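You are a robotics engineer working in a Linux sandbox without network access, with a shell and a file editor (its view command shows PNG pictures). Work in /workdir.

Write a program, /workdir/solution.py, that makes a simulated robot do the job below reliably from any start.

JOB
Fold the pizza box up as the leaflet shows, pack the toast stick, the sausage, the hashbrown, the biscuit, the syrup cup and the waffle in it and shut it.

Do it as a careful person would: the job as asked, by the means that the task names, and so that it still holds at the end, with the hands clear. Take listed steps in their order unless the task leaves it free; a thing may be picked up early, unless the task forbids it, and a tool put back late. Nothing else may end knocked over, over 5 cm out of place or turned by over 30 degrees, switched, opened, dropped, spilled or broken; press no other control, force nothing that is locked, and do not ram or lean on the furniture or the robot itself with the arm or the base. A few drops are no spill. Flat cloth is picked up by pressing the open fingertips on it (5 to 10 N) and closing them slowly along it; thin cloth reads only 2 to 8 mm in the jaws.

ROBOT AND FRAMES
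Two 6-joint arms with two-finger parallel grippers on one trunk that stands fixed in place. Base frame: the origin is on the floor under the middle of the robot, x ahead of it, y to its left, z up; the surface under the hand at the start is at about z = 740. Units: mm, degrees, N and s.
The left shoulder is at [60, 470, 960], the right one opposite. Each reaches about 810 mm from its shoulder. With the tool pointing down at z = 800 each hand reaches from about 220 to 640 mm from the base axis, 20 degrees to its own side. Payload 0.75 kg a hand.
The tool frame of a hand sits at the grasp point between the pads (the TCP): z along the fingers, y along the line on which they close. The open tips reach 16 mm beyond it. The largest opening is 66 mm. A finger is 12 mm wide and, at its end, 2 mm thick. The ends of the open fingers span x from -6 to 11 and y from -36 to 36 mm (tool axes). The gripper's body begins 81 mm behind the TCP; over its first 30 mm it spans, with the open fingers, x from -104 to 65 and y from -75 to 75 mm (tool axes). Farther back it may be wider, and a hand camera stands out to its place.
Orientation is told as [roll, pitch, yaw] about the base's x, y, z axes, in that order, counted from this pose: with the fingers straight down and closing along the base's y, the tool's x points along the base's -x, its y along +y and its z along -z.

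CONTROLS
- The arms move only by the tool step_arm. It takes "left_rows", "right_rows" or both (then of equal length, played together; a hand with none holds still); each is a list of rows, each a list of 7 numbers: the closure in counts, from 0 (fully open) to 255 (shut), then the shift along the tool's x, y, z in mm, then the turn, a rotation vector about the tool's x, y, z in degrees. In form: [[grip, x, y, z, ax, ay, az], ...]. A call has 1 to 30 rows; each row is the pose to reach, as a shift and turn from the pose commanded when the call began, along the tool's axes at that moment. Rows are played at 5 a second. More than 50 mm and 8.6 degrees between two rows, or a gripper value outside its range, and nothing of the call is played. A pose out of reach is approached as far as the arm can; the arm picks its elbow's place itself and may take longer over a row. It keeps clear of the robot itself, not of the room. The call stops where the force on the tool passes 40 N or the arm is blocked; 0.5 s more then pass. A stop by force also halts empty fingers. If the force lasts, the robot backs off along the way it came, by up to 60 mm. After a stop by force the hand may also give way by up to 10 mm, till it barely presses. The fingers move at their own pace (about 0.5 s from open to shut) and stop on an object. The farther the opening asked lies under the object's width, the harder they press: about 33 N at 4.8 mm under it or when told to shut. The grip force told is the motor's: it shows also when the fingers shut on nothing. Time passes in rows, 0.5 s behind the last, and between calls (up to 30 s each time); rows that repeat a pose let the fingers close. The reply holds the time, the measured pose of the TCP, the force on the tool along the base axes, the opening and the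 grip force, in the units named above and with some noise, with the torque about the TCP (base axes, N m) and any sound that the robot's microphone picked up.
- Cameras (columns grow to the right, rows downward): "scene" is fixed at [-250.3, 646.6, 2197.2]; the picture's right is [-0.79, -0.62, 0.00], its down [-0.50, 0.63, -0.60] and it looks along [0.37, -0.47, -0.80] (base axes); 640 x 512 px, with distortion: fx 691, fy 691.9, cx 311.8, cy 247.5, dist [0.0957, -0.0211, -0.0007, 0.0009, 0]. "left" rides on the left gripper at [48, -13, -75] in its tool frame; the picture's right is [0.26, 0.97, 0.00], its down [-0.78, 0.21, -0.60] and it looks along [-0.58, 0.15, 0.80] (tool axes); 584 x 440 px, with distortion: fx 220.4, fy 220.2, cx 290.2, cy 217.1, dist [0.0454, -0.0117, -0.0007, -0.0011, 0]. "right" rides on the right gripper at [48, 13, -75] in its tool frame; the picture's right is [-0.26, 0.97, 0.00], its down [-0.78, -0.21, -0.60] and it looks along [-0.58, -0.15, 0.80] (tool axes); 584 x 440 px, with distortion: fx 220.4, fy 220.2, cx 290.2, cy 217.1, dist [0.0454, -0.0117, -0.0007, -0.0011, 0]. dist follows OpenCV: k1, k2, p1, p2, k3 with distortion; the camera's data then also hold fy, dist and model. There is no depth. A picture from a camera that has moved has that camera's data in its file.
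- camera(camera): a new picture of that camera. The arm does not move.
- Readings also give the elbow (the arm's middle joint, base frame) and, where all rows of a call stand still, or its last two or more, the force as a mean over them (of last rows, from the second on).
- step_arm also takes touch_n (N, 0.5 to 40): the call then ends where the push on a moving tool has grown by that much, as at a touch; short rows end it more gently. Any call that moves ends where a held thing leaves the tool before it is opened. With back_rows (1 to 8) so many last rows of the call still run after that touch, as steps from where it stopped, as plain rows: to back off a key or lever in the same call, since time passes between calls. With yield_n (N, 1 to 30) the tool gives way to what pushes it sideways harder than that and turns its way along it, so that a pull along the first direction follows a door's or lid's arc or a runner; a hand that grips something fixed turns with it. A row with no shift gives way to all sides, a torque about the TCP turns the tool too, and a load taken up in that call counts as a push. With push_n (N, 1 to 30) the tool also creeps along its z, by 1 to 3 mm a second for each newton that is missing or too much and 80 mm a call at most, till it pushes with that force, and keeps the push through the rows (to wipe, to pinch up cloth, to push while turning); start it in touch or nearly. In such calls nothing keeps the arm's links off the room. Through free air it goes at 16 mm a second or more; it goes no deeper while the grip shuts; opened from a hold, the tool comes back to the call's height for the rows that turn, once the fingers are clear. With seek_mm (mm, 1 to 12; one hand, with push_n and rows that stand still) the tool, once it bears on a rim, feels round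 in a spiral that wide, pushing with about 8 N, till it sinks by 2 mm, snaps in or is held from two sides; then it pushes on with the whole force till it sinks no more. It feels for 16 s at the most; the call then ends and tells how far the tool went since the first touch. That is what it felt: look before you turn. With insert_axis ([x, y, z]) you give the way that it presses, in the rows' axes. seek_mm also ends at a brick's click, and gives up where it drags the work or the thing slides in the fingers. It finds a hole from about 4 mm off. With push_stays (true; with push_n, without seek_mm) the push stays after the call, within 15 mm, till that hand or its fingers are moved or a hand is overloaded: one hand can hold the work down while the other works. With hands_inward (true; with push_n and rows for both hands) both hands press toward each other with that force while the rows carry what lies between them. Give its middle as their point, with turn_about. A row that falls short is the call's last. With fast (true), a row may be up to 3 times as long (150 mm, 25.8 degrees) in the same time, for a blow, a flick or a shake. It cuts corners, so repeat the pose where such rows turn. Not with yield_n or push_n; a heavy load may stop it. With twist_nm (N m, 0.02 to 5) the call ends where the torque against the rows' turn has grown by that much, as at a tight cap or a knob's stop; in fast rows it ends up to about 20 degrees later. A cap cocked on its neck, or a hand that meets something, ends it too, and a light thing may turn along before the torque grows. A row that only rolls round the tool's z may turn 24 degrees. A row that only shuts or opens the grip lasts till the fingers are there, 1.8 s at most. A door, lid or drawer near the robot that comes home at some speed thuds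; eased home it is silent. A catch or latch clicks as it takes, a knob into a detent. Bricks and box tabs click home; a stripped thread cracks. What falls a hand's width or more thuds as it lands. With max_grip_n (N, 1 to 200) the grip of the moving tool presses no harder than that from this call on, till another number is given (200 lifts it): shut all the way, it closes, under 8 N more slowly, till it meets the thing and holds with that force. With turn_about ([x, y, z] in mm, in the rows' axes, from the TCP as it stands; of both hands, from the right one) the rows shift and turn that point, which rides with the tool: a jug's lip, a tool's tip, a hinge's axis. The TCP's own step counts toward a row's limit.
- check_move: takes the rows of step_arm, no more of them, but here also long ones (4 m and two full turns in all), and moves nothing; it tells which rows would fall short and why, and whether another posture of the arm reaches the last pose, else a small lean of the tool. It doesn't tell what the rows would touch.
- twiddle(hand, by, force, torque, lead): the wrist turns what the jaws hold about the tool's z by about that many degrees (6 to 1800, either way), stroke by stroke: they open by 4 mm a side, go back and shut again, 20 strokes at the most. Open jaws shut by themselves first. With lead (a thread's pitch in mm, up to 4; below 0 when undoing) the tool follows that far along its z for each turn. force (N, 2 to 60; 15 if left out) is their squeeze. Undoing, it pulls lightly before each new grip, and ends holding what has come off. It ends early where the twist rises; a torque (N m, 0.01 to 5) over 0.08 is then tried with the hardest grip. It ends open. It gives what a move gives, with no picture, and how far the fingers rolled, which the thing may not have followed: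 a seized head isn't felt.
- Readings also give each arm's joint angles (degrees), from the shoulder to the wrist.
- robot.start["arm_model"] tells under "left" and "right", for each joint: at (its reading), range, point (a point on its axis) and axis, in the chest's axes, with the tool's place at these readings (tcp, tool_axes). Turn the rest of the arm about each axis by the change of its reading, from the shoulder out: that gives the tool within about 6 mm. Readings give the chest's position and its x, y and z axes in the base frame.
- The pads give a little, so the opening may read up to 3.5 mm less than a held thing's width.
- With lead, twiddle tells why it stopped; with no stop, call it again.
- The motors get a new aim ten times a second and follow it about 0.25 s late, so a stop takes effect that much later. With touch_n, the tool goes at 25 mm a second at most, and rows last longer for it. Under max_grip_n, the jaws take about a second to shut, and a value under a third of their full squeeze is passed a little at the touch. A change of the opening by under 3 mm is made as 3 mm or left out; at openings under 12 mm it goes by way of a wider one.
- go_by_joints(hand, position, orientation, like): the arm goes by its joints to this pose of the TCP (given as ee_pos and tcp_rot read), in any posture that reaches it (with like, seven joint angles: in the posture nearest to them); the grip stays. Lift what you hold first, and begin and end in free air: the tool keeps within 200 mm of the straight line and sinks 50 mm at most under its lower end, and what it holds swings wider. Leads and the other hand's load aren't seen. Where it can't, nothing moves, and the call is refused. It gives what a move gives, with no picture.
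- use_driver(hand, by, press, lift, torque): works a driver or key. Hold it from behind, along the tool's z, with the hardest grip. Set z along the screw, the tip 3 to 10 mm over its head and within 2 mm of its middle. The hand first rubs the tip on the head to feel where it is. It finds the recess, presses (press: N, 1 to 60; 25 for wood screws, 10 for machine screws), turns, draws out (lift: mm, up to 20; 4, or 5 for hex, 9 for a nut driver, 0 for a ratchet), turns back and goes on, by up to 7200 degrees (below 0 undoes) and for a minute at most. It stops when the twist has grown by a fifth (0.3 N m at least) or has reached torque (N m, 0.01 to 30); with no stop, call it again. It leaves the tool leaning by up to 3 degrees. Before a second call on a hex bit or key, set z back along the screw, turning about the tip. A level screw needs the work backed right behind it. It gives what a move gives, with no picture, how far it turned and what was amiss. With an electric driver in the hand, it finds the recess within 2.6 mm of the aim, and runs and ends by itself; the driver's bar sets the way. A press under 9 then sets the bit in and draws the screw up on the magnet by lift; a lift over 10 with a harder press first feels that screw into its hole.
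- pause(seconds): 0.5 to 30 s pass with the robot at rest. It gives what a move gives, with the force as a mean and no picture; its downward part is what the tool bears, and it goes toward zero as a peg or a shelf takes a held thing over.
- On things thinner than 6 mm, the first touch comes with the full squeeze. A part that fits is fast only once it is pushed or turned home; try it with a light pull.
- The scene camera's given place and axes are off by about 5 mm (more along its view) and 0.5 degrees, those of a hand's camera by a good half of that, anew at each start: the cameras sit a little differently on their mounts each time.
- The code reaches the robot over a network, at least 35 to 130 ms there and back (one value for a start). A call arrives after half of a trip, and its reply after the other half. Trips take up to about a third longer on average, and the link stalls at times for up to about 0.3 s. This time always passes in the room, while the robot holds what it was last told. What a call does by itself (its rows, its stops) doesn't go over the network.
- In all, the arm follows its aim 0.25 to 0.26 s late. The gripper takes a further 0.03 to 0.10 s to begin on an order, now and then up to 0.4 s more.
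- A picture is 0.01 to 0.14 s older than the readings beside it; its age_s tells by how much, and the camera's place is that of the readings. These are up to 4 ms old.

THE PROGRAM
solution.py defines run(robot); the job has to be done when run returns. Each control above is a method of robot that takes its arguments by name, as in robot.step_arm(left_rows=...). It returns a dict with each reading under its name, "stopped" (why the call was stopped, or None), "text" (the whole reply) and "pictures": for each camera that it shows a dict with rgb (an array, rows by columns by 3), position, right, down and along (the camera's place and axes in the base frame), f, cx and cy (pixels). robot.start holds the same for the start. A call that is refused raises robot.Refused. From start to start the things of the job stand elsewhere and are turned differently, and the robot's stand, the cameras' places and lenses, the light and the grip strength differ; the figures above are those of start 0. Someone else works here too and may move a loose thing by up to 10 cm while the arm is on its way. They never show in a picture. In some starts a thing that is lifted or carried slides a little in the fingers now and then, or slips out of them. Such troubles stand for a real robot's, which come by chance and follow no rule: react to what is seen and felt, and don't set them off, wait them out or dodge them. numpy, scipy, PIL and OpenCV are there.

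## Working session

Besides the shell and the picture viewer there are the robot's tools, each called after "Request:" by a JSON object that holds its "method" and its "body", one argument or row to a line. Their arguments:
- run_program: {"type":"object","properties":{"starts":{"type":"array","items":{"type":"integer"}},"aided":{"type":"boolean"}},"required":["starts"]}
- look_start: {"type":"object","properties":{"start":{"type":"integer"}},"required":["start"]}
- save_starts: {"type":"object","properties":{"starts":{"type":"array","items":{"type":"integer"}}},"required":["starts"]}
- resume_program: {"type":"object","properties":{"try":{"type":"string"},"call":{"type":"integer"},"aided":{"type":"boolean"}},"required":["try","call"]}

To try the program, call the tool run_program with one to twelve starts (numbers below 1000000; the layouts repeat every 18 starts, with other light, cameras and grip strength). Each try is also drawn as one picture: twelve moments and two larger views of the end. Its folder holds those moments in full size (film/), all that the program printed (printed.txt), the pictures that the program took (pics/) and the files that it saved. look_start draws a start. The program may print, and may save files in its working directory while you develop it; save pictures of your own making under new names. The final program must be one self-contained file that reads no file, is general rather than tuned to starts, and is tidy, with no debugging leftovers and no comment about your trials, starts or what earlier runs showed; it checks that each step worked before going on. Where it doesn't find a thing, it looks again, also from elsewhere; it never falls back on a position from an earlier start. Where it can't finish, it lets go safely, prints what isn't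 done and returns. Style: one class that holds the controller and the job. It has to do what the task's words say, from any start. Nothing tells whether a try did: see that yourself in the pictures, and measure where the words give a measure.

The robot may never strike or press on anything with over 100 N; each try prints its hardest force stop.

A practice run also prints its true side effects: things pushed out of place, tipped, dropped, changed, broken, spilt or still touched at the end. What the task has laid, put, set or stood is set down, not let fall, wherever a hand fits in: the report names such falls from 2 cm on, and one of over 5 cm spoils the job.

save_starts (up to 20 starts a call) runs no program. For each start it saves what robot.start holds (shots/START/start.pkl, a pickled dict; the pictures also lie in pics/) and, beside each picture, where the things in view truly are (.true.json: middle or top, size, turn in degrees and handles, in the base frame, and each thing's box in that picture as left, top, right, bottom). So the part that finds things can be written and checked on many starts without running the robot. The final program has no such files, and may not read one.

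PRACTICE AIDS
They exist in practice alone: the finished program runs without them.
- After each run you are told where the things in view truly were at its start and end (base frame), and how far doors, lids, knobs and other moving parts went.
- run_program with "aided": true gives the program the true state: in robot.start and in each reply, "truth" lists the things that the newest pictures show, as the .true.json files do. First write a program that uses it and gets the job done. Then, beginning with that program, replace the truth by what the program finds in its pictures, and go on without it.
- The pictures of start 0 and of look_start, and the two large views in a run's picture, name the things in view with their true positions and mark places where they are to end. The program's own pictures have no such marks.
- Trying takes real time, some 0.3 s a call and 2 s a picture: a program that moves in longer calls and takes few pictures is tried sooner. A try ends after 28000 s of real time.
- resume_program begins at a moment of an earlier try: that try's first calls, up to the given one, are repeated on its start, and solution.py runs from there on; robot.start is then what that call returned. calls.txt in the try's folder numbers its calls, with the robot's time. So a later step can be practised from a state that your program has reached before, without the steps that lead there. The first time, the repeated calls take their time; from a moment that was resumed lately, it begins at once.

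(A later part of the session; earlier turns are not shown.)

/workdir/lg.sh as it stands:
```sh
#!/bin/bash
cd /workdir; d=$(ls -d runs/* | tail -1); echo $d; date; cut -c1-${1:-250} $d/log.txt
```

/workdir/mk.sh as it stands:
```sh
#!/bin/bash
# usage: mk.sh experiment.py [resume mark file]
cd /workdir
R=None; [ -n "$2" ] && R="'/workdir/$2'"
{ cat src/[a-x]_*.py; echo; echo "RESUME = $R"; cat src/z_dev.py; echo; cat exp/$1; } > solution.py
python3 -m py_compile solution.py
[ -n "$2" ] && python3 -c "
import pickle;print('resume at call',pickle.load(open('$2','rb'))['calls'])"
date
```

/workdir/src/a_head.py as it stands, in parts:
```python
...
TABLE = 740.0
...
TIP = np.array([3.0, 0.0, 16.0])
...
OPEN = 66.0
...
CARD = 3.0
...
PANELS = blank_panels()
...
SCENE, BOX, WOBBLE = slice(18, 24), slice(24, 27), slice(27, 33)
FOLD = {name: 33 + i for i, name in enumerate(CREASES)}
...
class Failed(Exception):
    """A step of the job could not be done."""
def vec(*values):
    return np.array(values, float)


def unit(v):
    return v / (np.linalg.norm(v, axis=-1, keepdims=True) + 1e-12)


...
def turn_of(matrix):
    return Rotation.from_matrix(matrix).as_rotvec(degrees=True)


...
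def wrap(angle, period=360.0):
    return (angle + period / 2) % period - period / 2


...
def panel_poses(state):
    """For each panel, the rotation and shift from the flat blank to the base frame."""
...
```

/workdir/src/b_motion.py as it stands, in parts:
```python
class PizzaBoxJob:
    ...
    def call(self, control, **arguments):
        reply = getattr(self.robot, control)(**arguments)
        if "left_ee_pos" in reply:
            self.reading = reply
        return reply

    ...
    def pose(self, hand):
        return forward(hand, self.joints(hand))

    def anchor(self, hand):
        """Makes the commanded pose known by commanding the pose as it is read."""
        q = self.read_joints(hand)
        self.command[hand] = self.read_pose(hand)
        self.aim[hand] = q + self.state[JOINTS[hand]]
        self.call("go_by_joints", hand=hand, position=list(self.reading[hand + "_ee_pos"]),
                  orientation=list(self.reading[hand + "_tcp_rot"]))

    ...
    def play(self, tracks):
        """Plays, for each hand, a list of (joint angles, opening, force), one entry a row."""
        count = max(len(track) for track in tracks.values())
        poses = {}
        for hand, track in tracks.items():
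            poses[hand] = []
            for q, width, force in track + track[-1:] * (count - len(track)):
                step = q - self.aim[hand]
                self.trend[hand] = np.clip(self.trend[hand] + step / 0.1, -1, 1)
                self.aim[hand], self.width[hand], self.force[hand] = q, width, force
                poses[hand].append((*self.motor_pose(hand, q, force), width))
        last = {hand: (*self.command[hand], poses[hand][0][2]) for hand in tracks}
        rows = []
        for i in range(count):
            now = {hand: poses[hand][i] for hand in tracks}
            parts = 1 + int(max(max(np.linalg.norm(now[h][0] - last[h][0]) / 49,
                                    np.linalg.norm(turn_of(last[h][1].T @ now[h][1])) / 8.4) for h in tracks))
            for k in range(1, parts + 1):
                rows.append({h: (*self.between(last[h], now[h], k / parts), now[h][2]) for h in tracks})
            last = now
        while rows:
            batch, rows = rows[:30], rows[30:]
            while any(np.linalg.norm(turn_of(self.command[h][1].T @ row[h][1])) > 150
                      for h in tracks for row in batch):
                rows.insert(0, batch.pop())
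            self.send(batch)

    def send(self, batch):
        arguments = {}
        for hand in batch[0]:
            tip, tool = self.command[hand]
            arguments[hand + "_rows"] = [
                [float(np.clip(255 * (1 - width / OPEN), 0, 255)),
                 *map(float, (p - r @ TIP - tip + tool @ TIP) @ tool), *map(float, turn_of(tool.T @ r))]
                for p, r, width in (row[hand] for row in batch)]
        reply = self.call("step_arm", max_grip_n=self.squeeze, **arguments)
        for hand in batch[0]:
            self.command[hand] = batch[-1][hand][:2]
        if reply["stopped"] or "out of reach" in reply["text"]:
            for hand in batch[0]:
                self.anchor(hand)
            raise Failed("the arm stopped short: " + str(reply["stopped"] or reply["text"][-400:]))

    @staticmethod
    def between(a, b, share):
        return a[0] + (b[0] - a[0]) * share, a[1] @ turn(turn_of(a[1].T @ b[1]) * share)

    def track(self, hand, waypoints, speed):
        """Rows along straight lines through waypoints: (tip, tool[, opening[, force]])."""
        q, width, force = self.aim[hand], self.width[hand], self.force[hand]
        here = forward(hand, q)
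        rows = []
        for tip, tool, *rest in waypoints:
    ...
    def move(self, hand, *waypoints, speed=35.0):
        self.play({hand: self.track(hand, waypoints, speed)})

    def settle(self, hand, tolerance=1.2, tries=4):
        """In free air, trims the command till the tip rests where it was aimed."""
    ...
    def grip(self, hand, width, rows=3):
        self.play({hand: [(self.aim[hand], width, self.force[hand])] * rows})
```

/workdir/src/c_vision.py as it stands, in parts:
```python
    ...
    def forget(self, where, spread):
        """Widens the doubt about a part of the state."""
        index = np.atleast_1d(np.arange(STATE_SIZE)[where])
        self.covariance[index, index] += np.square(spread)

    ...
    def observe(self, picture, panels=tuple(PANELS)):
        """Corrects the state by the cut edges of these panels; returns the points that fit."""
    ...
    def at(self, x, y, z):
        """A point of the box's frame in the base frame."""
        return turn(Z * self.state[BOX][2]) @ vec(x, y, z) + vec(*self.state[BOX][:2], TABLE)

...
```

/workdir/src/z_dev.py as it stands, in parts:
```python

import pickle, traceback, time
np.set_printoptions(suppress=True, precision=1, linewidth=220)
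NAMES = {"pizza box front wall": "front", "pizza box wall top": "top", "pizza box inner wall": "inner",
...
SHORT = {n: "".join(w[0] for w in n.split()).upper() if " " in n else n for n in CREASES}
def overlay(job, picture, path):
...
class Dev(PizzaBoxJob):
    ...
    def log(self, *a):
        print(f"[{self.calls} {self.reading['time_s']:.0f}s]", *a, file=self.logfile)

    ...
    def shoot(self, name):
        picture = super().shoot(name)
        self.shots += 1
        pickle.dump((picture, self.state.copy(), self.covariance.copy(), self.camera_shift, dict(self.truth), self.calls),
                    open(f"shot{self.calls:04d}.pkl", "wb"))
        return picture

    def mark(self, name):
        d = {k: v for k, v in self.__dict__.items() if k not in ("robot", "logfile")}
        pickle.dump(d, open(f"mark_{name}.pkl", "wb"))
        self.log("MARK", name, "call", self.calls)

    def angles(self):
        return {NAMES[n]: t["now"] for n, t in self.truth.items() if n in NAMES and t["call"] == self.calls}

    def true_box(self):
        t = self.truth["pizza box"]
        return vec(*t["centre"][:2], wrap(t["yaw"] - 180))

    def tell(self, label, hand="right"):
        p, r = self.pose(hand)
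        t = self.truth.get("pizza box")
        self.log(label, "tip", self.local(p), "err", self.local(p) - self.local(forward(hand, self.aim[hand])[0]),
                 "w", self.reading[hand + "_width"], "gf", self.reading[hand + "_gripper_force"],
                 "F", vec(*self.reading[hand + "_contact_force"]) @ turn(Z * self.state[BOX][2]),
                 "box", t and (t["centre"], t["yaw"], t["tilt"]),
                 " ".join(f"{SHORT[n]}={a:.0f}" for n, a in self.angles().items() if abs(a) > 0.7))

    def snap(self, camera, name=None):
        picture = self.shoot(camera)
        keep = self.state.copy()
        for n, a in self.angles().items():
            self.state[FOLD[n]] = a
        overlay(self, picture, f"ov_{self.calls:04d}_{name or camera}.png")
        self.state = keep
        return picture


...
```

```bash
cd /workdir && ./lg.sh
```

```text
runs/011_start5
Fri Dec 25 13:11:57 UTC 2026
[22 28s] down tip [-123.2   -1.     2.7] err [ 0.  -1.   0.3] w 61.0 gf 0.3 F [-0.2  0.  10. ] box ([422.0, -227.0, 741.0], -172.0, 0) 
[23 29s] pushed tip [-122.5   -0.5    2. ] err [-7.2 -0.5 -0.3] w 62.6 gf 3.6 F [-10.5  -4.7  13.6] box ([422.0, -227.0, 741.0], -172.0, 0) 
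[23 29s] a (np.float64(-5.254925301910434), np.float64(4.041342131515648))
[24 30s] press tip [-122.9   -0.2    1.5] err [-0.9 -0.2 -0.1] w 62.6 gf 0.0 F [-7.8 -3.2 17.8] box ([422.0, -227.0, 741.0], -173.0, 0) 
[25 36s] pinch tip [-120.3    0.2    1.5] err [ 1.7  0.2 -0.1] w 56.3 gf 7.3 F [-3.  -3.2 12.8] box ([422.0, -227.0, 741.0], -173.0, 0) 
[26 39s] rolled tip [-111.3    0.4   20.7] err [-0.   0.4  0.9] w 52.5 gf 5.6 F [-7.7 -3.2 16.3] box ([423.0, -226.0, 741.0], -173.0, 0) near=44
[27 39s] rolled tip [-111.3    0.4   20.7] err [-0.   0.4  0.9] w 52.5 gf 5.6 F [-7.7 -3.2 16.3] box ([423.0, -226.0, 741.0], -173.0, 0) near=44
[27 39s] a (np.float64(-7.700157760727199), np.float64(4.018295979719483))
[28 40s] eased tip [-112.9    0.6   21.6] err [-0.   0.6  0.5] w 55.3 gf 0.0 F [-0.   0.6  7.7] box ([424.0, -226.0, 741.0], -173.0, 0) near=17
[29 42s] back tip [-120.8    0.9    1.7] err [-1.3  0.9  0.2] w 56.8 gf 0.1 F [1.1 2.1 5. ] box ([424.0, -226.0, 741.0], -173.0, 0) near=17
[29 42s] a (np.float64(-6.332303665896705), np.float64(3.0120436019238923))
[29 42s] MARK r0 call 29
[30 43s] press tip [-121.     0.3    1.8] err [-1.9  0.3  0.1] w 57.0 gf 0.0 F [-2.2 -0.9  4.4] box ([425.0, -227.0, 741.0], -173.0, 0) near=17
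[31 45s] pinch tip [-119.2   -0.2    2.1] err [-0.1 -0.2  0.3] w 47.8 gf 7.0 F [-0.7 -0.4  7.4] box ([423.0, -227.0, 741.0], -173.0, 0) near=17
[32 48s] rolled tip [-109.4    0.6   18.7] err [-1.4  0.6  1.6] w 46.6 gf 6.8 F [-8.8 -4.4 17.8] box ([426.0, -226.0, 741.0], -173.0, 0) near=60
[33 48s] rolled tip [-109.4    0.6   18.7] err [-1.4  0.6  1.6] w 46.6 gf 6.8 F [-8.8 -4.4 17.8] box ([426.0, -226.0, 741.0], -173.0, 0) near=60
[33 48s] a (np.float64(-7.233199754287488), np.float64(3.7437061629087793))
[34 50s] eased tip [-110.3    0.6   19.4] err [0.4 0.6 0.1] w 49.0 gf 0.1 F [1.4 1.1 7.3] box ([426.0, -226.0, 741.0], -173.0, 0) near=54
[35 52s] back tip [-116.5    0.     1.7] err [-0.   0.   0.1] w 50.7 gf 0.1 F [0.9 1.8 6. ] box ([426.0, -226.0, 741.0], -173.0, 0) near=28
[35 52s] a (np.float64(-7.542190768437528), np.float64(3.009391012320293))
[35 52s] MARK r1 call 35
[36 53s] close 45 tip [-115.    -0.5    1.8] err [-1.3 -0.5 -0. ] w 44.4 gf 0.1 F [-7.2 -2.4 16.7] box ([424.0, -226.0, 741.0], -173.0, 0) near=27
[37 54s] close 35 tip [-113.3    0.2    1.7] err [-4.5  0.2 -0.3] w 43.5 gf 11.4 F [-9.9 -3.8 19.8] box ([426.0, -225.0, 741.0], -173.0, 0) near=28
[38 56s] close 25 tip [-107.8    1.4    1.9] err [-4.1  1.4 -0.5] w 41.3 gf 11.9 F [-8.3 -2.1 15.1] box ([430.0, -224.0, 741.0], -173.0, 0) near=32
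[39 58s] close 15 tip [-100.7    2.     2.2] err [-2.   2.  -0.4] w 32.6 gf 7.6 F [-3.2  0.2 11.6] box ([433.0, -223.0, 741.0], -173.0, 0) near=45
[40 59s] close 8 tip [-94.7   1.8   2.6] err [ 0.5  1.8 -0.2] w 20.2 gf 7.4 F [-0.8  0.1 10. ] box ([432.0, -223.0, 741.0], -172.0, 0) near=61
[41 59s] closed tip [-94.7   1.8   2.6] err [ 0.5  1.8 -0.2] w 20.2 gf 7.4 F [-0.8  0.1 10. ] box ([432.0, -223.0, 741.0], -172.0, 0) near=61
[42 60s] over 10 tip [-89.8   1.2   3.6] err [ 5.3  1.2 -0.1] w 9.5 gf 6.8 F [0.4 1.  9.8] box ([431.0, -223.0, 741.0], -172.0, 0) near=85
[43 61s] over 20 tip [-89.5   1.4   4.5] err [5.5 1.4 0.1] w 9.4 gf 6.1 F [-0.8  1.  11. ] box ([431.0, -223.0, 741.0], -172.0, 0) near=95
[44 62s] over 30 tip [-88.9   1.3   5.5] err [5.9 1.3 0.5] w 9.9 gf 7.4 F [-1.7 -1.  14.1] box ([431.0, -223.0, 741.0], -172.0, 0) near=104
[45 64s] NOTE ['stopped in row 4 (right hand): the held thing left the tool; the commanded pose is now the measured one']
[46 65s] Traceback (most recent call last):
  File "solution.py", line 636, in run
    experiment(job)
    ~~~~~~~~~~^^^^^
  File "solution.py", line 691, in experiment
    j.move(h, (*c.pose(a, 3, 0, 8), 8, F), speed=2); j.tell("upright")
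    ~~~~~~^^^^^^^^^^^^^^^^^^^^^^^^^^^^^^^^^^^^^^^^^
  File "solution.py", line 337, in move
    self.play({hand: self.track(hand, waypoints, speed)})
    ~~~~~~~~~^^^^^^^^^^^^^^^^^^^^^^^^^^^^^^^^^^^^^^^^^^^^
  File "solution.py", line 296, in play
    self.send(batch)
    ~~~~~~~~~^^^^^^^
  File "solution.py", line 312, in send
    raise Failed("the arm stopped short: " + str(reply["stopped"] or reply["text"][-400:]))
<run_path>.Failed: the arm stopped short: stopped in row 4 (right hand): the held thing left the tool; the commanded pose is now the measured one

[46 65s] MARK end call 46
```

```bash
cd /workdir && python3 - <<'E'
s=open('src/b_motion.py').read()
old=s[s.index("        while rows:\n            batch"):s.index("    @staticmethod\n    def between")]
new='''        while rows:
            count = min(30, len(rows))
            while any(np.linalg.norm(turn_of(self.command[h][1].T @ row[h][1])) > 150
                      for h in tracks for row in rows[:count]):
                count -= 1
            rows = rows[self.send(rows[:count]):]

    def send(self, batch):
        """Sends one call's rows; tells how many of them were played."""
        arguments = {}
        for hand in batch[0]:
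            tip, tool = self.command[hand]
            arguments[hand + "_rows"] = [
                [float(np.clip(255 * (1 - width / OPEN), 0, 255)),
                 *map(float, (p - r @ TIP - tip + tool @ TIP) @ tool), *map(float, turn_of(tool.T @ r))]
                for p, r, width in (row[hand] for row in batch)]
        reply = self.call("step_arm", max_grip_n=self.squeeze, **arguments)
        for hand in batch[0]:
            self.command[hand] = batch[-1][hand][:2]
        if reply["stopped"] or "out of reach" in reply["text"]:
            for hand in batch[0]:
                self.anchor(hand)
            raise Failed("the arm stopped short: " + str(reply["stopped"] or reply["text"][-400:]))
        return len(batch)

'''
s=s.replace(old,new)
open('src/b_motion.py','w').write(s)
E
cat > src/d_fold.py <<'E'

    # ------------------------------------------------------------------ folding

    def opening(self, hand="right"):
        return self.reading[hand + "_width"]

    def crease(self, name, along, side):
        """A crease that lies on the table: a point under it, the way out to its panel, the jaws' sense."""
        parent, (x, y), axis, _ = PANELS[name]
        rotation, shift = panel_poses(self.state)[parent]
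        origin = rotation @ (vec(x, y, 0) + np.abs(axis) * along) + shift
        return origin * [1, 1, 0] + Z * TABLE, unit(np.cross(Z, rotation @ axis)), side

    @staticmethod
    def astride(crease, inset, height, lean, width):
        """The pose with one fingertip that far inside a crease and that high, the other outside it."""
        origin, out, side = crease
        across = out * np.cos(np.radians(lean)) + Z * np.sin(np.radians(lean))
        along = out * np.sin(np.radians(lean)) - Z * np.cos(np.radians(lean))
        return (origin - out * inset + Z * height + across * width / 2,
                np.array([np.cross(across * side, along), across * side, along]).T)

    def inset(self, crease):
        """How far inside the crease the inner fingertip is."""
        origin, out, side = crease
        tip, tool = self.pose("right")
        return (origin - tip + tool[:, 1] * side * self.opening() / 2) @ out

    def roll(self, crease, inset, span, top):
        """One fingertip pins the card, the other takes the panel's edge and lifts it as the hand rolls."""
        press = -Z * 16
        self.squeeze = 8.0
        self.move("right", (*self.astride(crease, inset, CARD, -2.2, span), 0, press), speed=60)
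        self.tell("pinch")
        width = self.opening()
        leans = np.r_[-1.8, -1.2, 0, 2, np.linspace(5, top, 8)]
        self.move("right", *[(*self.astride(crease, inset, CARD, lean, width - 1 - lean / 13), 0, press)
                             for lean in leans], speed=60)
        self.peek("rolled")
        return self.opening() > width - 9

    def unroll(self, crease, inset, top):
        press, width = -Z * 16, self.opening() + 5
        self.move("right", (*self.astride(crease, inset, CARD, top, width), width, press), speed=60)
        self.move("right", *[(*self.astride(crease, inset, CARD, lean, width), width, press)
                             for lean in np.linspace(top, -2.2, 8)], speed=60)
        self.tell("back")

    def stand_up(self, name, along, side, length, over):
        """Raises a flat panel and bends it so far beyond upright that it springs back to it."""
        crease = self.crease(name, along, side)
        press, width = -Z * 16, length + 9
        self.move("right", (*self.astride(crease, 5, 25, -2.2, width), width), speed=45)
        self.move("right", (*self.astride(crease, 5, 9, -2.2, width), width), speed=10)
        self.settle("right")
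        self.move("right", (*self.astride(crease, 5, CARD, -2.2, width), width, press), speed=6)
        self.tell("press")
        inset = self.inset(crease)
        for span in (length + 4, length * 0.92):
            if not self.roll(crease, inset, span, 45):
                raise Failed(f"the edge of the {name} slipped")
            self.unroll(crease, inset, 45)
        self.squeeze = 20.0
        self.move("right", *[(*self.astride(crease, inset, CARD, -2, w), w, press)
                             for w in np.linspace(self.opening() - 5, 5, 10)], speed=60)
        self.tell("closed")
        self.squeeze = 200.0
        self.move("right", (*self.astride(crease, inset, CARD, 0, 3), 0, press / 2), speed=60)
        self.peek("shut")
        self.move("right", (*self.astride(crease, inset, CARD + 1.5, over, 3), 0, press / 2), speed=60)
        self.peek("over")
        self.move("right", (*self.astride(crease, inset, CARD + 1, 0, 3), 0), speed=60)
        self.tell("upright")
        self.grip("right", 18, rows=1)
        self.move("right", (*self.astride(crease, inset, 85, 0, 3), 18), speed=20)
        self.state[FOLD[name]] = 90
        self.forget(FOLD[name], 4)
        self.forget(BOX, [4, 4, 1.5])

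    def ear_pose(self, name, angle, height, side):
        """The pose that holds an ear, folded by that angle, from above."""
        state = self.state.copy()
        state[FOLD[name]] = angle
        rotation, shift = panel_poses(state)[name]
        _, (_, y), _, outline = PANELS[name]
        s = np.sign(outline[0][0])
        tip = rotation @ vec(s * (96.5 + height), y + np.sign(y) * 30, CARD / 2) + shift
        along, closing = -s * rotation[:, 0], side * rotation[:, 2]
        return tip, np.array([np.cross(closing, along), closing, along]).T

    def fold_ear(self, name, side, over):
        self.move("right", (*self.ear_pose(name, 0, 75, side), 24), speed=45)
        self.move("right", (*self.ear_pose(name, 0, 25, side), 24), speed=15)
        self.squeeze = 200.0
        self.grip("right", 0, rows=1)
        self.peek("ear held")
        press = -Z * 7
        self.move("right", *[(*self.ear_pose(name, a, 25, side), 0, press) for a in np.linspace(0, over, 18)], speed=60)
        self.peek("ear over")
        self.move("right", *[(*self.ear_pose(name, a, 25, side), 0, press * k) for a, k in
                             zip(np.linspace(over, over - 28, 5), (1, 1, 1, 0.5, 0))], speed=60)
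        self.grip("right", 18, rows=1)
        self.move("right", (*self.ear_pose(name, over - 28, 80, side), 18), speed=20)
        self.state[FOLD[name]] = over - 28
        self.forget(FOLD[name], 6)
        self.forget(BOX, [4, 4, 2])
E
python3 - <<'E'
s=open('/workdir/src/z_dev.py').read()
s=s.replace('''    def snap(self''','''    def peek(self, label, camera="right"):
        if PEEK and not self.angles():
            self.snap(camera, label.replace(" ", "_"))
        self.tell(label)

    def look(self, label, camera="right", **k):
        p = self.shoot(camera)
        n = self.observe(p, **k).sum()
        overlay(self, p, f"ov_{self.calls:04d}_{label}.png")
        self.log("look", label, n, self.state[BOX], self.true_box(), self.state[WOBBLE],
                 {SHORT[n]: (round(self.state[FOLD[n]]), round(a)) for n, a in self.angles().items() if abs(a) + abs(self.state[FOLD[n]]) > 1})

    def snap(self''')
s=s.replace("import pickle, traceback, time","import pickle, traceback, time\nPEEK = True")
s=s.replace('''"box", t and (t["centre"], t["yaw"], t["tilt"]),''','''"box", t and (*map(int, t["centre"]), int(wrap(t["yaw"] - 180)), t["tilt"]),''')
open('/workdir/src/z_dev.py','w').write(s)
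E
cat > exp/e4.py <<'E'
def experiment(j):
    h = "right"
    j.stand_up("near", 0, 1, 53.2, 28)
    j.look("near")
    j.mark("near")
    j.move(h, (j.at(-30, -20, 120), j.tool((0, 0, -1), -X)), speed=45)
    j.look("mid")
    j.stand_up("far", -30, -1, 53.2, 28)
    j.look("far")
    j.move(h, (j.at(0, 0, 120), j.tool((0, 0, -1), -X)), speed=45)
    j.look("mid")
    j.mark("sides")
E
./mk.sh e4.py runs/007_start5/mark_above.pkl
```

```text
resume at call 21
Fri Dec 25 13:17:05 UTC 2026
```

Request:
{"method": "resume_program", "body": {
  "try": "007_start5",
  "call": 21,
  "aided": true
}}

```text
start 5: the program ran to its end; ended at 49 s after 15 calls; force stops 1, the hardest at 40 N; side effects: go box right side is still touched; picture: runs/012_start5/film.png
truly, at the start (base frame, mm): pizza box middle [422.0, -227.0, 741.0], turned -172.0 degrees; toast stick middle [284.0, 95.0, 762.0], turned -84.0 degrees; pizza box inside top [422.0, -229.0, 743.0], turned -172.0 degrees; sausage middle [343.0, 110.0, 762.0], turned -89.0 degrees; hashbrown middle [420.0, 151.0, 760.0], turned 2.0 degrees; biscuit middle [427.0, 61.0, 764.0], turned -86.0 degrees; syrup cup middle [514.0, 158.0, 763.0], turned -86.0 degrees; waffle middle [513.0, 68.0, 760.0], turned -83.0 degrees; pizza box left side middle [544.0, -211.0, 741.0], turned to 0.0 degrees (shut 90.0, open 0.0); pizza box back wall middle [438.0, -354.0, 741.0], turned to -0.0 degrees (shut 90.0, open 0.0); pizza box right side middle [299.0, -243.0, 741.0], turned to 0.0 degrees (shut 90.0, open 0.0); pizza box front wall middle [405.0, -100.0, 741.0], turned to -0.0 degrees (shut 90.0, open 0.0); pizza box left back ear middle [560.0, -337.0, 741.0], turned to 0.0 degrees (shut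 90.0, open 0.0); pizza box wall top middle [401.0, -70.0, 741.0], turned to -0.0 degrees (shut 90.0, open 0.0); pizza box left front ear middle [527.0, -85.0, 741.0], turned to -0.0 degrees (shut 90.0, open 0.0); pizza box right back ear middle [316.0, -370.0, 741.0], turned to 0.0 degrees (shut 90.0, open 0.0)
truly, at the end (base frame, mm): pizza box middle [442.0, -222.0, 741.0], turned -172.0 degrees; toast stick middle [284.0, 95.0, 762.0], turned -84.0 degrees; pizza box inside top [443.0, -223.0, 743.0], turned -172.0 degrees; sausage middle [343.0, 110.0, 762.0], turned -89.0 degrees; hashbrown middle [420.0, 151.0, 760.0], turned 2.0 degrees; biscuit middle [427.0, 61.0, 764.0], turned -86.0 degrees; syrup cup middle [514.0, 158.0, 763.0], turned -86.0 degrees; waffle middle [513.0, 68.0, 760.0], turned -83.0 degrees; pizza box right side middle [323.0, -238.0, 753.0], turned to 25.1 degrees (shut 90.0, open 0.0); pizza box right front ear middle [306.0, -111.0, 753.0], turned to -0.0 degrees (shut 90.0, open 0.0); pizza box right back ear middle [340.0, -364.0, 753.0], turned to 0.0 degrees (shut 90.0, open 0.0); pizza box front wall middle [425.0, -95.0, 742.0], turned to 0.8 degrees (shut 90.0, open 0.0); pizza box back wall middle [459.0, -349.0, 741.0], turned to 0.0 degrees (shut 90.0, open 0.0); pizza box wall top middle [421.0, -65.0, 742.0], turned to -0.1 degrees (shut 90.0, open 0.0); pizza box inner wall middle [418.0, -36.0, 743.0], turned to -0.1 degrees (shut 90.0, open 0.0); pizza box left side middle [564.0, -205.0, 742.0], turned to -0.0 degrees (shut 90.0, open 0.0)
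truly, parts that move: pizza box left side turns from 90 (shut) to 0 (open) degrees: 0 at the start, 0 to 0 on the way, -0 at the end; pizza box back wall turns from 90 (shut) to 0 (open) degrees: -0 at the start, -0 to 0.1 on the way, 0 at the end; pizza box right side turns from 90 (shut) to 0 (open) degrees: 0 at the start, 0 to 72.9 on the way, 25.1 at the end; pizza box front wall turns from 90 (shut) to 0 (open) degrees: -0 at the start, -0 to 0.8 on the way, 0.8 at the end; pizza box left back ear turns from 90 (shut) to 0 (open) degrees: 0 at the start, 0 to 0 on the way, 0 at the end; pizza box wall top turns from 90 (shut) to 0 (open) degrees: -0 at the start, -0.1 to -0 on the way, -0.1 at the end; pizza box left front ear turns from 90 (shut) to 0 (open) degrees: -0 at the start, -0 to -0 on the way, -0 at the end; pizza box right back ear turns from 90 (shut) to 0 (open) degrees: 0 at the start, 0 to 0 on the way, 0 at the end
on.py", line 339, in move
    self.play({hand: self.track(hand, waypoints, speed)})
    ~~~~~~~~~^^^^^^^^^^^^^^^^^^^^^^^^^^^^^^^^^^^^^^^^^^^^
  File "solution.py", line 296, in play
    rows = rows[self.send(rows[:count]):]
                ~~~~~~~~~^^^^^^^^^^^^^^
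  File "solution.py", line 313, in send
    raise Failed("the arm stopped short: " + str(reply["stopped"] or reply["text"][-400:]))
<run_path>.Failed: the arm stopped short: stopped in row 10 (right hand): the force on the tool passed its limit at 40 N (the readings are from after the stop); the commanded pose is now the measured one
```

```bash
cd /workdir && ./lg.sh
```

```text
runs/012_start5
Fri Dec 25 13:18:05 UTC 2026
[26 32s] press tip [-121.8    0.1    2. ] err [0.8 0.1 0.2] w 61.9 gf 0.0 F [-2.1 -1.9 12.3] box (422, -227, 741, 8, 0) 
[27 32s] pinch tip [-120.4    0.1    1.9] err [-0.9  0.1  0. ] w 57.5 gf 7.3 F [-4.8 -1.8 14.4] box (421, -227, 741, 8, 0) 
[28 36s] rolled tip [-110.2   -0.4   23.1] err [-0.6 -0.4  1.3] w 53.6 gf 5.8 F [-7.6 -3.3 21.6] box (421, -227, 741, 8, 0) near=52
[30 39s] back tip [-121.     0.7    2. ] err [-0.8  0.7  0.2] w 59.0 gf 0.0 F [1.2 2.6 7.1] box (422, -227, 741, 8, 0) near=21
[31 40s] pinch tip [-118.1   -0.     2. ] err [-2.8 -0.  -0.1] w 51.2 gf 2.6 F [-9.7 -1.9 21. ] box (421, -227, 741, 8, 0) near=21
[32 43s] rolled tip [-107.9   -0.2   20.6] err [-0.5 -0.2  1. ] w 46.2 gf 6.7 F [-8.  -5.1 17.5] box (421, -227, 741, 8, 0) near=73
[34 46s] back tip [-119.1    0.7    2.1] err [-2.6  0.7  0.1] w 53.9 gf 7.0 F [-3.4  0.  13.2] box (421, -227, 741, 8, 0) near=14
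[35 49s] NOTE ['stops so far: 1, the hardest at 40 N', 'stopped in row 10 (right hand): the force on the tool passed its limit at 40 N (the readings are from after the stop); the commanded pose is now the measured one']
[36 49s] NOTE ['stops so far: 1, the hardest at 40 N']
[36 49s] Traceback (most recent call last):
  File "solution.py", line 757, in run
    experiment(job)
    ~~~~~~~~~~^^^^^
  File "solution.py", line 765, in experiment
    j.stand_up("near", 0, 1, 53.2, 28)
    ~~~~~~~~~~^^^^^^^^^^^^^^^^^^^^^^^^
  File "solution.py", line 606, in stand_up
    self.move("right", *[(*self.astride(crease, inset, CARD, -2, w), w, press)
    ~~~~~~~~~^^^^^^^^^^^^^^^^^^^^^^^^^^^^^^^^^^^^^^^^^^^^^^^^^^^^^^^^^^^^^^^^^
                         for w in np.linspace(self.opening() - 5, 5, 10)], speed=60)
                         ^^^^^^^^^^^^^^^^^^^^^^^^^^^^^^^^^^^^^^^^^^^^^^^^^^^^^^^^^^^
  File "solution.py", line 339, in move
    self.play({hand: self.track(hand, waypoints, speed)})
    ~~~~~~~~~^^^^^^^^^^^^^^^^^^^^^^^^^^^^^^^^^^^^^^^^^^^^
  File "solution.py", line 296, in play
    rows = rows[self.send(rows[:count]):]
                ~~~~~~~~~^^^^^^^^^^^^^^
  File "solution.py", line 313, in send
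    raise Failed("the arm stopped short: " + str(reply["stopped"] or reply["text"][-400:]))
<run_path>.Failed: the arm stopped short: stopped in row 10 (right hand): the force on the tool passed its limit at 40 N (the readings are from after the stop); the commanded pose is now the measured one

[36 49s] MARK end call 36
```

```bash
cd /workdir && python3 - <<'E'
s=open('src/d_fold.py').read()
s=s.replace('''    def unroll(self, crease, inset, top):
        press, width = -Z * 16, self.opening() + 5
''','''    def unroll(self, crease, inset, top, width):
        press = -Z * 14
''')
s=s.replace("self.unroll(crease, inset, 45)","self.unroll(crease, inset, 45, length + 9)")
s=s.replace('''        self.move("right", *[(*self.astride(crease, inset, CARD, -2, w), w, press)
                             for w in np.linspace(self.opening() - 5, 5, 10)], speed=60)''','''        self.move("right", *[(*self.astride(crease, inset, CARD, -2, w + 3), w, press * 0.7)
                             for w in np.linspace(length, 2, 12)], speed=60)''')
open('src/d_fold.py','w').write(s)
E
./mk.sh e4.py runs/007_start5/mark_above.pkl
```

```text
resume at call 21
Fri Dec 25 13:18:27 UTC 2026
```

Request:
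{"method": "resume_program", "body": {
  "try": "007_start5",
  "call": 21,
  "aided": true
}}

```text
start 5: the program ran to its end; ended at 68 s after 29 calls; force stops 0; side effects: go box is still touched; picture: runs/013_start5/film.png
truly, at the start (base frame, mm): pizza box middle [422.0, -227.0, 741.0], turned -172.0 degrees; toast stick middle [284.0, 95.0, 762.0], turned -84.0 degrees; pizza box inside top [422.0, -229.0, 743.0], turned -172.0 degrees; sausage middle [343.0, 110.0, 762.0], turned -89.0 degrees; hashbrown middle [420.0, 151.0, 760.0], turned 2.0 degrees; biscuit middle [427.0, 61.0, 764.0], turned -86.0 degrees; syrup cup middle [514.0, 158.0, 763.0], turned -86.0 degrees; waffle middle [513.0, 68.0, 760.0], turned -83.0 degrees; pizza box left side middle [544.0, -211.0, 741.0], turned to 0.0 degrees (shut 90.0, open 0.0); pizza box back wall middle [438.0, -354.0, 741.0], turned to -0.0 degrees (shut 90.0, open 0.0); pizza box right side middle [299.0, -243.0, 741.0], turned to 0.0 degrees (shut 90.0, open 0.0); pizza box front wall middle [405.0, -100.0, 741.0], turned to -0.0 degrees (shut 90.0, open 0.0); pizza box left back ear middle [560.0, -337.0, 741.0], turned to 0.0 degrees (shut 90.0, open 0.0); pizza box wall top middle [401.0, -70.0, 741.0], turned to -0.0 degrees (shut 90.0, open 0.0); pizza box left front ear middle [527.0, -85.0, 741.0], turned to -0.0 degrees (shut 90.0, open 0.0); pizza box right back ear middle [316.0, -370.0, 741.0], turned to 0.0 degrees (shut 90.0, open 0.0)
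truly, at the end (base frame, mm): pizza box middle [433.0, -229.0, 741.0], turned -174.0 degrees; toast stick middle [284.0, 95.0, 762.0], turned -84.0 degrees; pizza box inside top [433.0, -231.0, 743.0], turned -174.0 degrees; sausage middle [343.0, 110.0, 762.0], turned -89.0 degrees; hashbrown middle [420.0, 151.0, 760.0], turned 2.0 degrees; biscuit middle [427.0, 61.0, 764.0], turned -86.0 degrees; syrup cup middle [514.0, 158.0, 763.0], turned -86.0 degrees; waffle middle [513.0, 68.0, 760.0], turned -83.0 degrees; pizza box left side middle [555.0, -216.0, 742.0], turned to 0.0 degrees (shut 90.0, open 0.0); pizza box left back ear middle [569.0, -343.0, 742.0], turned to 0.2 degrees (shut 90.0, open 0.0); pizza box back wall middle [446.0, -357.0, 741.0], turned to 0.0 degrees (shut 90.0, open 0.0); pizza box left front ear middle [542.0, -89.0, 742.0], turned to 0.7 degrees (shut 90.0, open 0.0); pizza box front wall middle [419.0, -102.0, 742.0], turned to 0.0 degrees (shut 90.0, open 0.0); pizza box right side middle [322.0, -241.0, 763.0], turned to 54.9 degrees (shut 90.0, open 0.0); pizza box wall top middle [416.0, -72.0, 742.0], turned to -0.0 degrees (shut 90.0, open 0.0); pizza box inner wall middle [413.0, -43.0, 742.0], turned to 0.0 degrees (shut 90.0, open 0.0)
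truly, parts that move: pizza box left side turns from 90 (shut) to 0 (open) degrees: 0 at the start, -0.1 to 0.4 on the way, 0 at the end; pizza box back wall turns from 90 (shut) to 0 (open) degrees: -0 at the start, -0 to 0.1 on the way, 0 at the end; pizza box right side turns from 90 (shut) to 0 (open) degrees: 0 at the start, 0 to 109.7 on the way, 54.9 at the end; pizza box front wall turns from 90 (shut) to 0 (open) degrees: -0 at the start, -0 to 0.2 on the way, 0 at the end; pizza box left back ear turns from 90 (shut) to 0 (open) degrees: 0 at the start, 0 to 0.2 on the way, 0.2 at the end; pizza box wall top turns from 90 (shut) to 0 (open) degrees: -0 at the start, -0 to -0 on the way, -0 at the end; pizza box left front ear turns from 90 (shut) to 0 (open) degrees: -0 at the start, -0 to 0.7 on the way, 0.7 at the end; pizza box right back ear turns from 90 (shut) to 0 (open) degrees: 0 at the start, 0 to 0 on the way, 0 at the end
Traceback (most recent call last):
  File "solution.py", line 757, in run
    experiment(job)
    ~~~~~~~~~~^^^^^
  File "solution.py", line 770, in experiment
    j.stand_up("far", -30, -1, 53.2, 28)
    ~~~~~~~~~~^^^^^^^^^^^^^^^^^^^^^^^^^^
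  File "solution.py", line 603, in stand_up
    raise Failed(f"the edge of the {name} slipped")
<run_path>.Failed: the edge of the far slipped
```

```bash
cd /workdir && ./lg.sh
```

```text
runs/013_start5
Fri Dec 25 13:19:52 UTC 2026
[26 32s] press tip [-121.8    0.1    2. ] err [0.8 0.1 0.2] w 61.9 gf 0.0 F [-2.1 -1.9 12.3] box (422, -227, 741, 8, 0) 
[27 33s] pinch tip [-120.2    0.2    1.9] err [-0.7  0.2  0. ] w 57.5 gf 7.2 F [-4.9 -1.9 14.6] box (421, -227, 741, 8, 0) 
[28 36s] rolled tip [-110.4   -0.4   23. ] err [-0.7 -0.4  1.2] w 53.0 gf 6.2 F [-8.5 -3.  21.9] box (421, -227, 741, 8, 0) near=52
[30 39s] back tip [-122.4    0.6    2.1] err [-0.4  0.6  0.3] w 61.9 gf 0.0 F [0.1 1.9 7.7] box (422, -227, 741, 8, 0) near=21
[31 40s] pinch tip [-117.5    0.4    2. ] err [-2.2  0.4 -0.1] w 51.3 gf 6.6 F [-6.8 -1.  19.2] box (421, -227, 741, 8, 0) near=22
[32 44s] rolled tip [-107.6    0.1   20.7] err [-0.1  0.1  1.1] w 46.1 gf 6.1 F [-7.3 -4.8 17.1] box (421, -227, 741, 8, 0) near=73
[34 47s] back tip [-121.4    1.2    1.9] err [0.6 1.2 0.1] w 62.1 gf 0.1 F [1.4 2.1 5.5] box (423, -226, 741, 7, 0) near=34
[35 50s] closed tip [-98.    0.8   2.6] err [-4.6  0.8 -0.3] w 2.9 gf 10.7 F [-10.   -3.9  19.8] box (420, -226, 741, 8, 0) near=82
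[36 51s] shut tip [-95.8   1.7   2.7] err [-3.4  1.7 -0.3] w 2.9 gf 10.6 F [-8.4 -2.9 15.9] box (422, -226, 741, 8, 0) near=84
[37 52s] over tip [-91.1   1.5   4.1] err [ 1.1  1.5 -1.1] w 3.1 gf 11.5 F [-4.3 -0.2  5.5] box (426, -225, 742, 8, 0) near=110
[38 53s] upright tip [-92.    0.1   3.7] err [ 0.3  0.1 -0.3] w 2.6 gf 9.5 F [ 0.6  1.7 -0.2] box (426, -226, 741, 8, 0) near=88
[41 57s] look near 27 [ 419.7 -230.     7.3] [ 444. -224.    6.] [ 0.1 -0.  -0.  -0.  -0.  -0. ] {'near': (90, 55)}
[41 57s] MARK near call 41
[43 58s] look mid 37 [ 417.8 -230.     6.3] [ 444. -224.    6.] [ 0.1 -0.1 -0.1 -0.  -0.   0. ] {'near': (89, 55)}
[48 64s] press tip [123.2 -27.8   2.9] err [0.6 2.2 1.1] w 60.7 gf 0.0 F [-4.7 -2.5 17.3] box (445, -224, 741, 6, 0) near=55
[49 64s] pinch tip [122.4 -28.8   2.9] err [1.  1.2 1. ] w 50.2 gf 2.1 F [7.2 0.8 6.5] box (439, -225, 741, 6, 0) near=55
[50 68s] rolled tip [102.8 -33.2   3.2] err [ -6.3  -3.2 -15.9] w 0.0 gf 0.0 F [-0.4 -0.6  2.2] box (433, -229, 741, 6, 0) near=55
[50 68s] Traceback (most recent call last):
  File "solution.py", line 757, in run
    experiment(job)
    ~~~~~~~~~~^^^^^
  File "solution.py", line 770, in experiment
    j.stand_up("far", -30, -1, 53.2, 28)
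    ~~~~~~~~~~^^^^^^^^^^^^^^^^^^^^^^^^^^
  File "solution.py", line 603, in stand_up
    raise Failed(f"the edge of the {name} slipped")
<run_path>.Failed: the edge of the far slipped

[50 68s] MARK end call 50
```

```bash
cd /workdir && python3 - <<'E'
s=open('/workdir/src/z_dev.py').read()
s=s.replace('''    def look(self''','''    def sync(self, camera="scene"):
        """dev: take box pose and folds from the truth"""
        if camera: self.shoot(camera)
        a = self.angles()
        for n, v in a.items():
            self.state[FOLD[n]] = v
        s = self.state.copy(); s[BOX] = self.true_box()
        self.state[BOX] = s[BOX] + vec(0, -3, -0.6)
        self.log("sync", self.state[BOX], {SHORT[n]: round(v) for n, v in a.items() if abs(v) > 1})

    def look(self''')
open('/workdir/src/z_dev.py','w').write(s)
E
cat > exp/e5.py <<'E'
def on_panel(j, crease, r, angle, lean, w, finger):
    """finger: +1 outer finger's tip on the panel's outer face at radius r; 0: the middle"""
    origin, out, side = crease
    a, l = np.radians(angle), np.radians(lean)
    radial, normal = out * np.cos(a) + Z * np.sin(a), out * np.sin(a) - Z * np.cos(a)
    across, along = out * np.cos(l) + Z * np.sin(l), out * np.sin(l) - Z * np.cos(l)
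    p = origin + Z * 1.5 + radial * r + finger * (normal * 1.5 - across * w / 2)
    return p, np.array([np.cross(across * side, along), across * side, along]).T


def experiment(j):
    h = "right"
    j.sync()
    c = j.crease("near", 0, 1)
    j.move(h, (*j.astride(c, 15, 70, 0, 60), 60), speed=30)
    j.move(h, (*j.astride(c, 8, 28, 0, 60), 60), speed=15); j.tell("around")
    j.squeeze = 200.0
    j.move(h, (*on_panel(j, c, 27, 70, 0, 3, 0), 0), speed=6); j.grip(h, 0, 1); j.peek("held")
    j.move(h, (*on_panel(j, c, 27, 90, 0, 3, 0), 0), speed=6); j.tell("held")
    F = -Z * 6
    j.move(h, *[(*on_panel(j, c, 27, 90 + l, l, 3, 0), 0, F) for l in np.linspace(0, 46, 8)], speed=60); j.peek("lean")
    j.mark("lean")
    j.move(h, *[(*on_panel(j, c, 27, 136, l, w, 1), w, F) for l, w in ((46, 6), (46, 12), (42, 18), (35, 24), (28, 30), (20, 35), (12, 35), (5, 35))], speed=60); j.peek("free")
    for a in (145, 155, 165, 172, 180):
        j.move(h, (*on_panel(j, c, 27, a, 0, 35, 1), 35, F * 2), speed=4); j.tell(f"press {a}")
    j.snap(h)
    j.move(h, *[(*on_panel(j, c, 27, a, 0, 35, 1), 35) for a in (160, 145, 130)], speed=4); j.tell("up")
    j.move(h, (j.at(-140, 0, 30), j.tool((0, 0, -1), -X), 35), speed=4); j.tell("up")
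    j.move(h, (j.at(-140, 0, 90), j.tool((0, 0, -1), -X), 35), speed=20); j.snap(h); j.tell("up")
    j.sync()
E
./mk.sh e5.py runs/013_start5/mark_near.pkl
```

```text
resume at call 41
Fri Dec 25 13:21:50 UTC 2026
```

Request:
{"method": "resume_program", "body": {
  "try": "013_start5",
  "call": 41,
  "aided": true
}}

```text
start 5: the program ran to its end; ended at 80 s after 19 calls; force stops 0; side effects: none; picture: runs/014_start5/film.png
truly, at the start (base frame, mm): pizza box middle [422.0, -227.0, 741.0], turned -172.0 degrees; toast stick middle [284.0, 95.0, 762.0], turned -84.0 degrees; pizza box inside top [422.0, -229.0, 743.0], turned -172.0 degrees; sausage middle [343.0, 110.0, 762.0], turned -89.0 degrees; hashbrown middle [420.0, 151.0, 760.0], turned 2.0 degrees; biscuit middle [427.0, 61.0, 764.0], turned -86.0 degrees; syrup cup middle [514.0, 158.0, 763.0], turned -86.0 degrees; waffle middle [513.0, 68.0, 760.0], turned -83.0 degrees; pizza box left side middle [544.0, -211.0, 741.0], turned to 0.0 degrees (shut 90.0, open 0.0); pizza box back wall middle [438.0, -354.0, 741.0], turned to -0.0 degrees (shut 90.0, open 0.0); pizza box right side middle [299.0, -243.0, 741.0], turned to 0.0 degrees (shut 90.0, open 0.0); pizza box front wall middle [405.0, -100.0, 741.0], turned to -0.0 degrees (shut 90.0, open 0.0); pizza box left back ear middle [560.0, -337.0, 741.0], turned to 0.0 degrees (shut 90.0, open 0.0); pizza box wall top middle [401.0, -70.0, 741.0], turned to -0.0 degrees (shut 90.0, open 0.0); pizza box left front ear middle [527.0, -85.0, 741.0], turned to -0.0 degrees (shut 90.0, open 0.0); pizza box right back ear middle [316.0, -370.0, 741.0], turned to 0.0 degrees (shut 90.0, open 0.0)
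truly, at the end (base frame, mm): pizza box middle [439.0, -223.0, 741.0], turned -172.0 degrees; toast stick middle [284.0, 95.0, 762.0], turned -84.0 degrees; pizza box inside top [440.0, -224.0, 743.0], turned -172.0 degrees; sausage middle [343.0, 110.0, 762.0], turned -89.0 degrees; hashbrown middle [420.0, 151.0, 760.0], turned 2.0 degrees; biscuit middle [427.0, 61.0, 764.0], turned -86.0 degrees; syrup cup middle [514.0, 158.0, 763.0], turned -86.0 degrees; waffle middle [513.0, 68.0, 760.0], turned -83.0 degrees; pizza box right side middle [327.0, -237.0, 763.0], turned to 52.3 degrees (shut 90.0, open 0.0); pizza box right front ear middle [311.0, -111.0, 762.0], turned to -0.5 degrees (shut 90.0, open 0.0); pizza box right back ear middle [344.0, -364.0, 762.0], turned to -0.5 degrees (shut 90.0, open 0.0); pizza box front wall middle [422.0, -95.0, 742.0], turned to 0.0 degrees (shut 90.0, open 0.0); pizza box back wall middle [456.0, -350.0, 741.0], turned to -0.0 degrees (shut 90.0, open 0.0); pizza box wall top middle [419.0, -66.0, 742.0], turned to 0.0 degrees (shut 90.0, open 0.0); pizza box inner wall middle [415.0, -37.0, 742.0], turned to 0.0 degrees (shut 90.0, open 0.0); pizza box left side middle [561.0, -206.0, 742.0], turned to 0.4 degrees (shut 90.0, open 0.0)
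truly, parts that move: pizza box left side turns from 90 (shut) to 0 (open) degrees: 0 at the start, 0 to 0.4 on the way, 0.4 at the end; pizza box back wall turns from 90 (shut) to 0 (open) degrees: -0 at the start, -0 to 0.2 on the way, -0 at the end; pizza box right side turns from 90 (shut) to 0 (open) degrees: 0 at the start, 0 to 134.8 on the way, 52.3 at the end; pizza box front wall turns from 90 (shut) to 0 (open) degrees: -0 at the start, -0 to 0.2 on the way, 0 at the end; pizza box left back ear turns from 90 (shut) to 0 (open) degrees: 0 at the start, 0 to 0 on the way, 0 at the end; pizza box wall top turns from 90 (shut) to 0 (open) degrees: -0 at the start, -0 to -0 on the way, 0 at the end; pizza box left front ear turns from 90 (shut) to 0 (open) degrees: -0 at the start, -0 to -0 on the way, -0 at the end; pizza box right back ear turns from 90 (shut) to 0 (open) degrees: 0 at the start, -0.5 to 0 on the way, -0.5 at the end
```

```bash
cd /workdir && ./lg.sh
```

```text
runs/014_start5
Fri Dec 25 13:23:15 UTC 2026
[42 57s] sync [ 444.  -227.     5.4] {'near': 55}
[44 59s] around tip [-118.7   -1.1   26.2] err [-0.2 -1.1 -1.8] w 59.8 gf 0.0 F [0.1 1.  1.6] box (444, -224, 742, 6, 0) near=55
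[46 61s] held tip [-96.5   0.1  33.9] err [9.2 0.1 7.1] w 2.4 gf 25.3 F [-0.3 -3.7 14.5] box (446, -224, 741, 6, 0) near=85
[47 62s] held tip [-93.3   0.2  33.9] err [3.2 0.2 5.4] w 2.0 gf 24.5 F [-6.7 -4.6 18.2] box (446, -224, 741, 6, 0) near=90
[48 65s] lean tip [-72.   -0.5  24.3] err [ 5.1 -0.5  4. ] w 2.0 gf 25.5 F [ 1.3 -0.3 12.1] box (445, -226, 741, 6, 0) near=135
[48 65s] MARK lean call 48
[49 67s] free tip [-64.3  -2.4  15. ] err [-3.7 -2.4 -4.8] w 35.0 gf 0.0 F [ 2.7  1.4 -2.3] box (480, -227, 741, 3, 0) near=68
[50 68s] press 145 tip [-63.7  -3.5  10.7] err [-5.9 -3.5 -7.5] w 35.0 gf 0.0 F [ 3.4  1.8 -1.5] box (480, -227, 741, 3, 0) near=68
[51 69s] press 155 tip [-60.2  -2.6   8.6] err [-5.1 -2.6 -5.7] w 35.0 gf 0.4 F [-3.5 -1.8  1.6] box (480, -227, 741, 3, 0) near=68
[52 70s] press 165 tip [-57.3  -3.1   4.6] err [-4.  -3.1 -5.3] w 35.0 gf 0.1 F [-3.   0.3  1.7] box (483, -227, 742, 3, 0) near=68
[53 71s] press 172 tip [-56.3  -3.3   3.1] err [-3.8 -3.3 -3.7] w 34.9 gf 0.1 F [-3.6 -2.4  4.6] box (484, -227, 741, 3, 0) near=68
[54 72s] press 180 tip [-55.   -2.7   2.7] err [-3.  -2.7 -0.3] w 34.2 gf 0.1 F [-6.8 -3.8 16.9] box (485, -227, 741, 3, 0) near=69
[56 74s] up tip [-64.9  -1.9  21.8] err [-2.1 -1.9 -1.3] w 35.0 gf 0.0 F [ 3.2  2.5 -3.2] box (485, -227, 741, 3, 0) near=68
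[57 78s] up tip [-138.9   -1.2   30. ] err [ 1.1 -1.2 -0. ] w 35.0 gf 0.1 F [ 2.9  1.9 -1.9] box (439, -223, 741, 8, 0) near=50
[59 80s] up tip [-138.7   -1.    88.5] err [ 1.3 -1.  -1.5] w 35.0 gf 0.0 F [ 0.5 -0.8 -2.2] box (439, -223, 741, 8, 0) near=52
[60 80s] sync [ 439.  -226.     7.4] {'near': 52}
[60 80s] MARK end call 60
```

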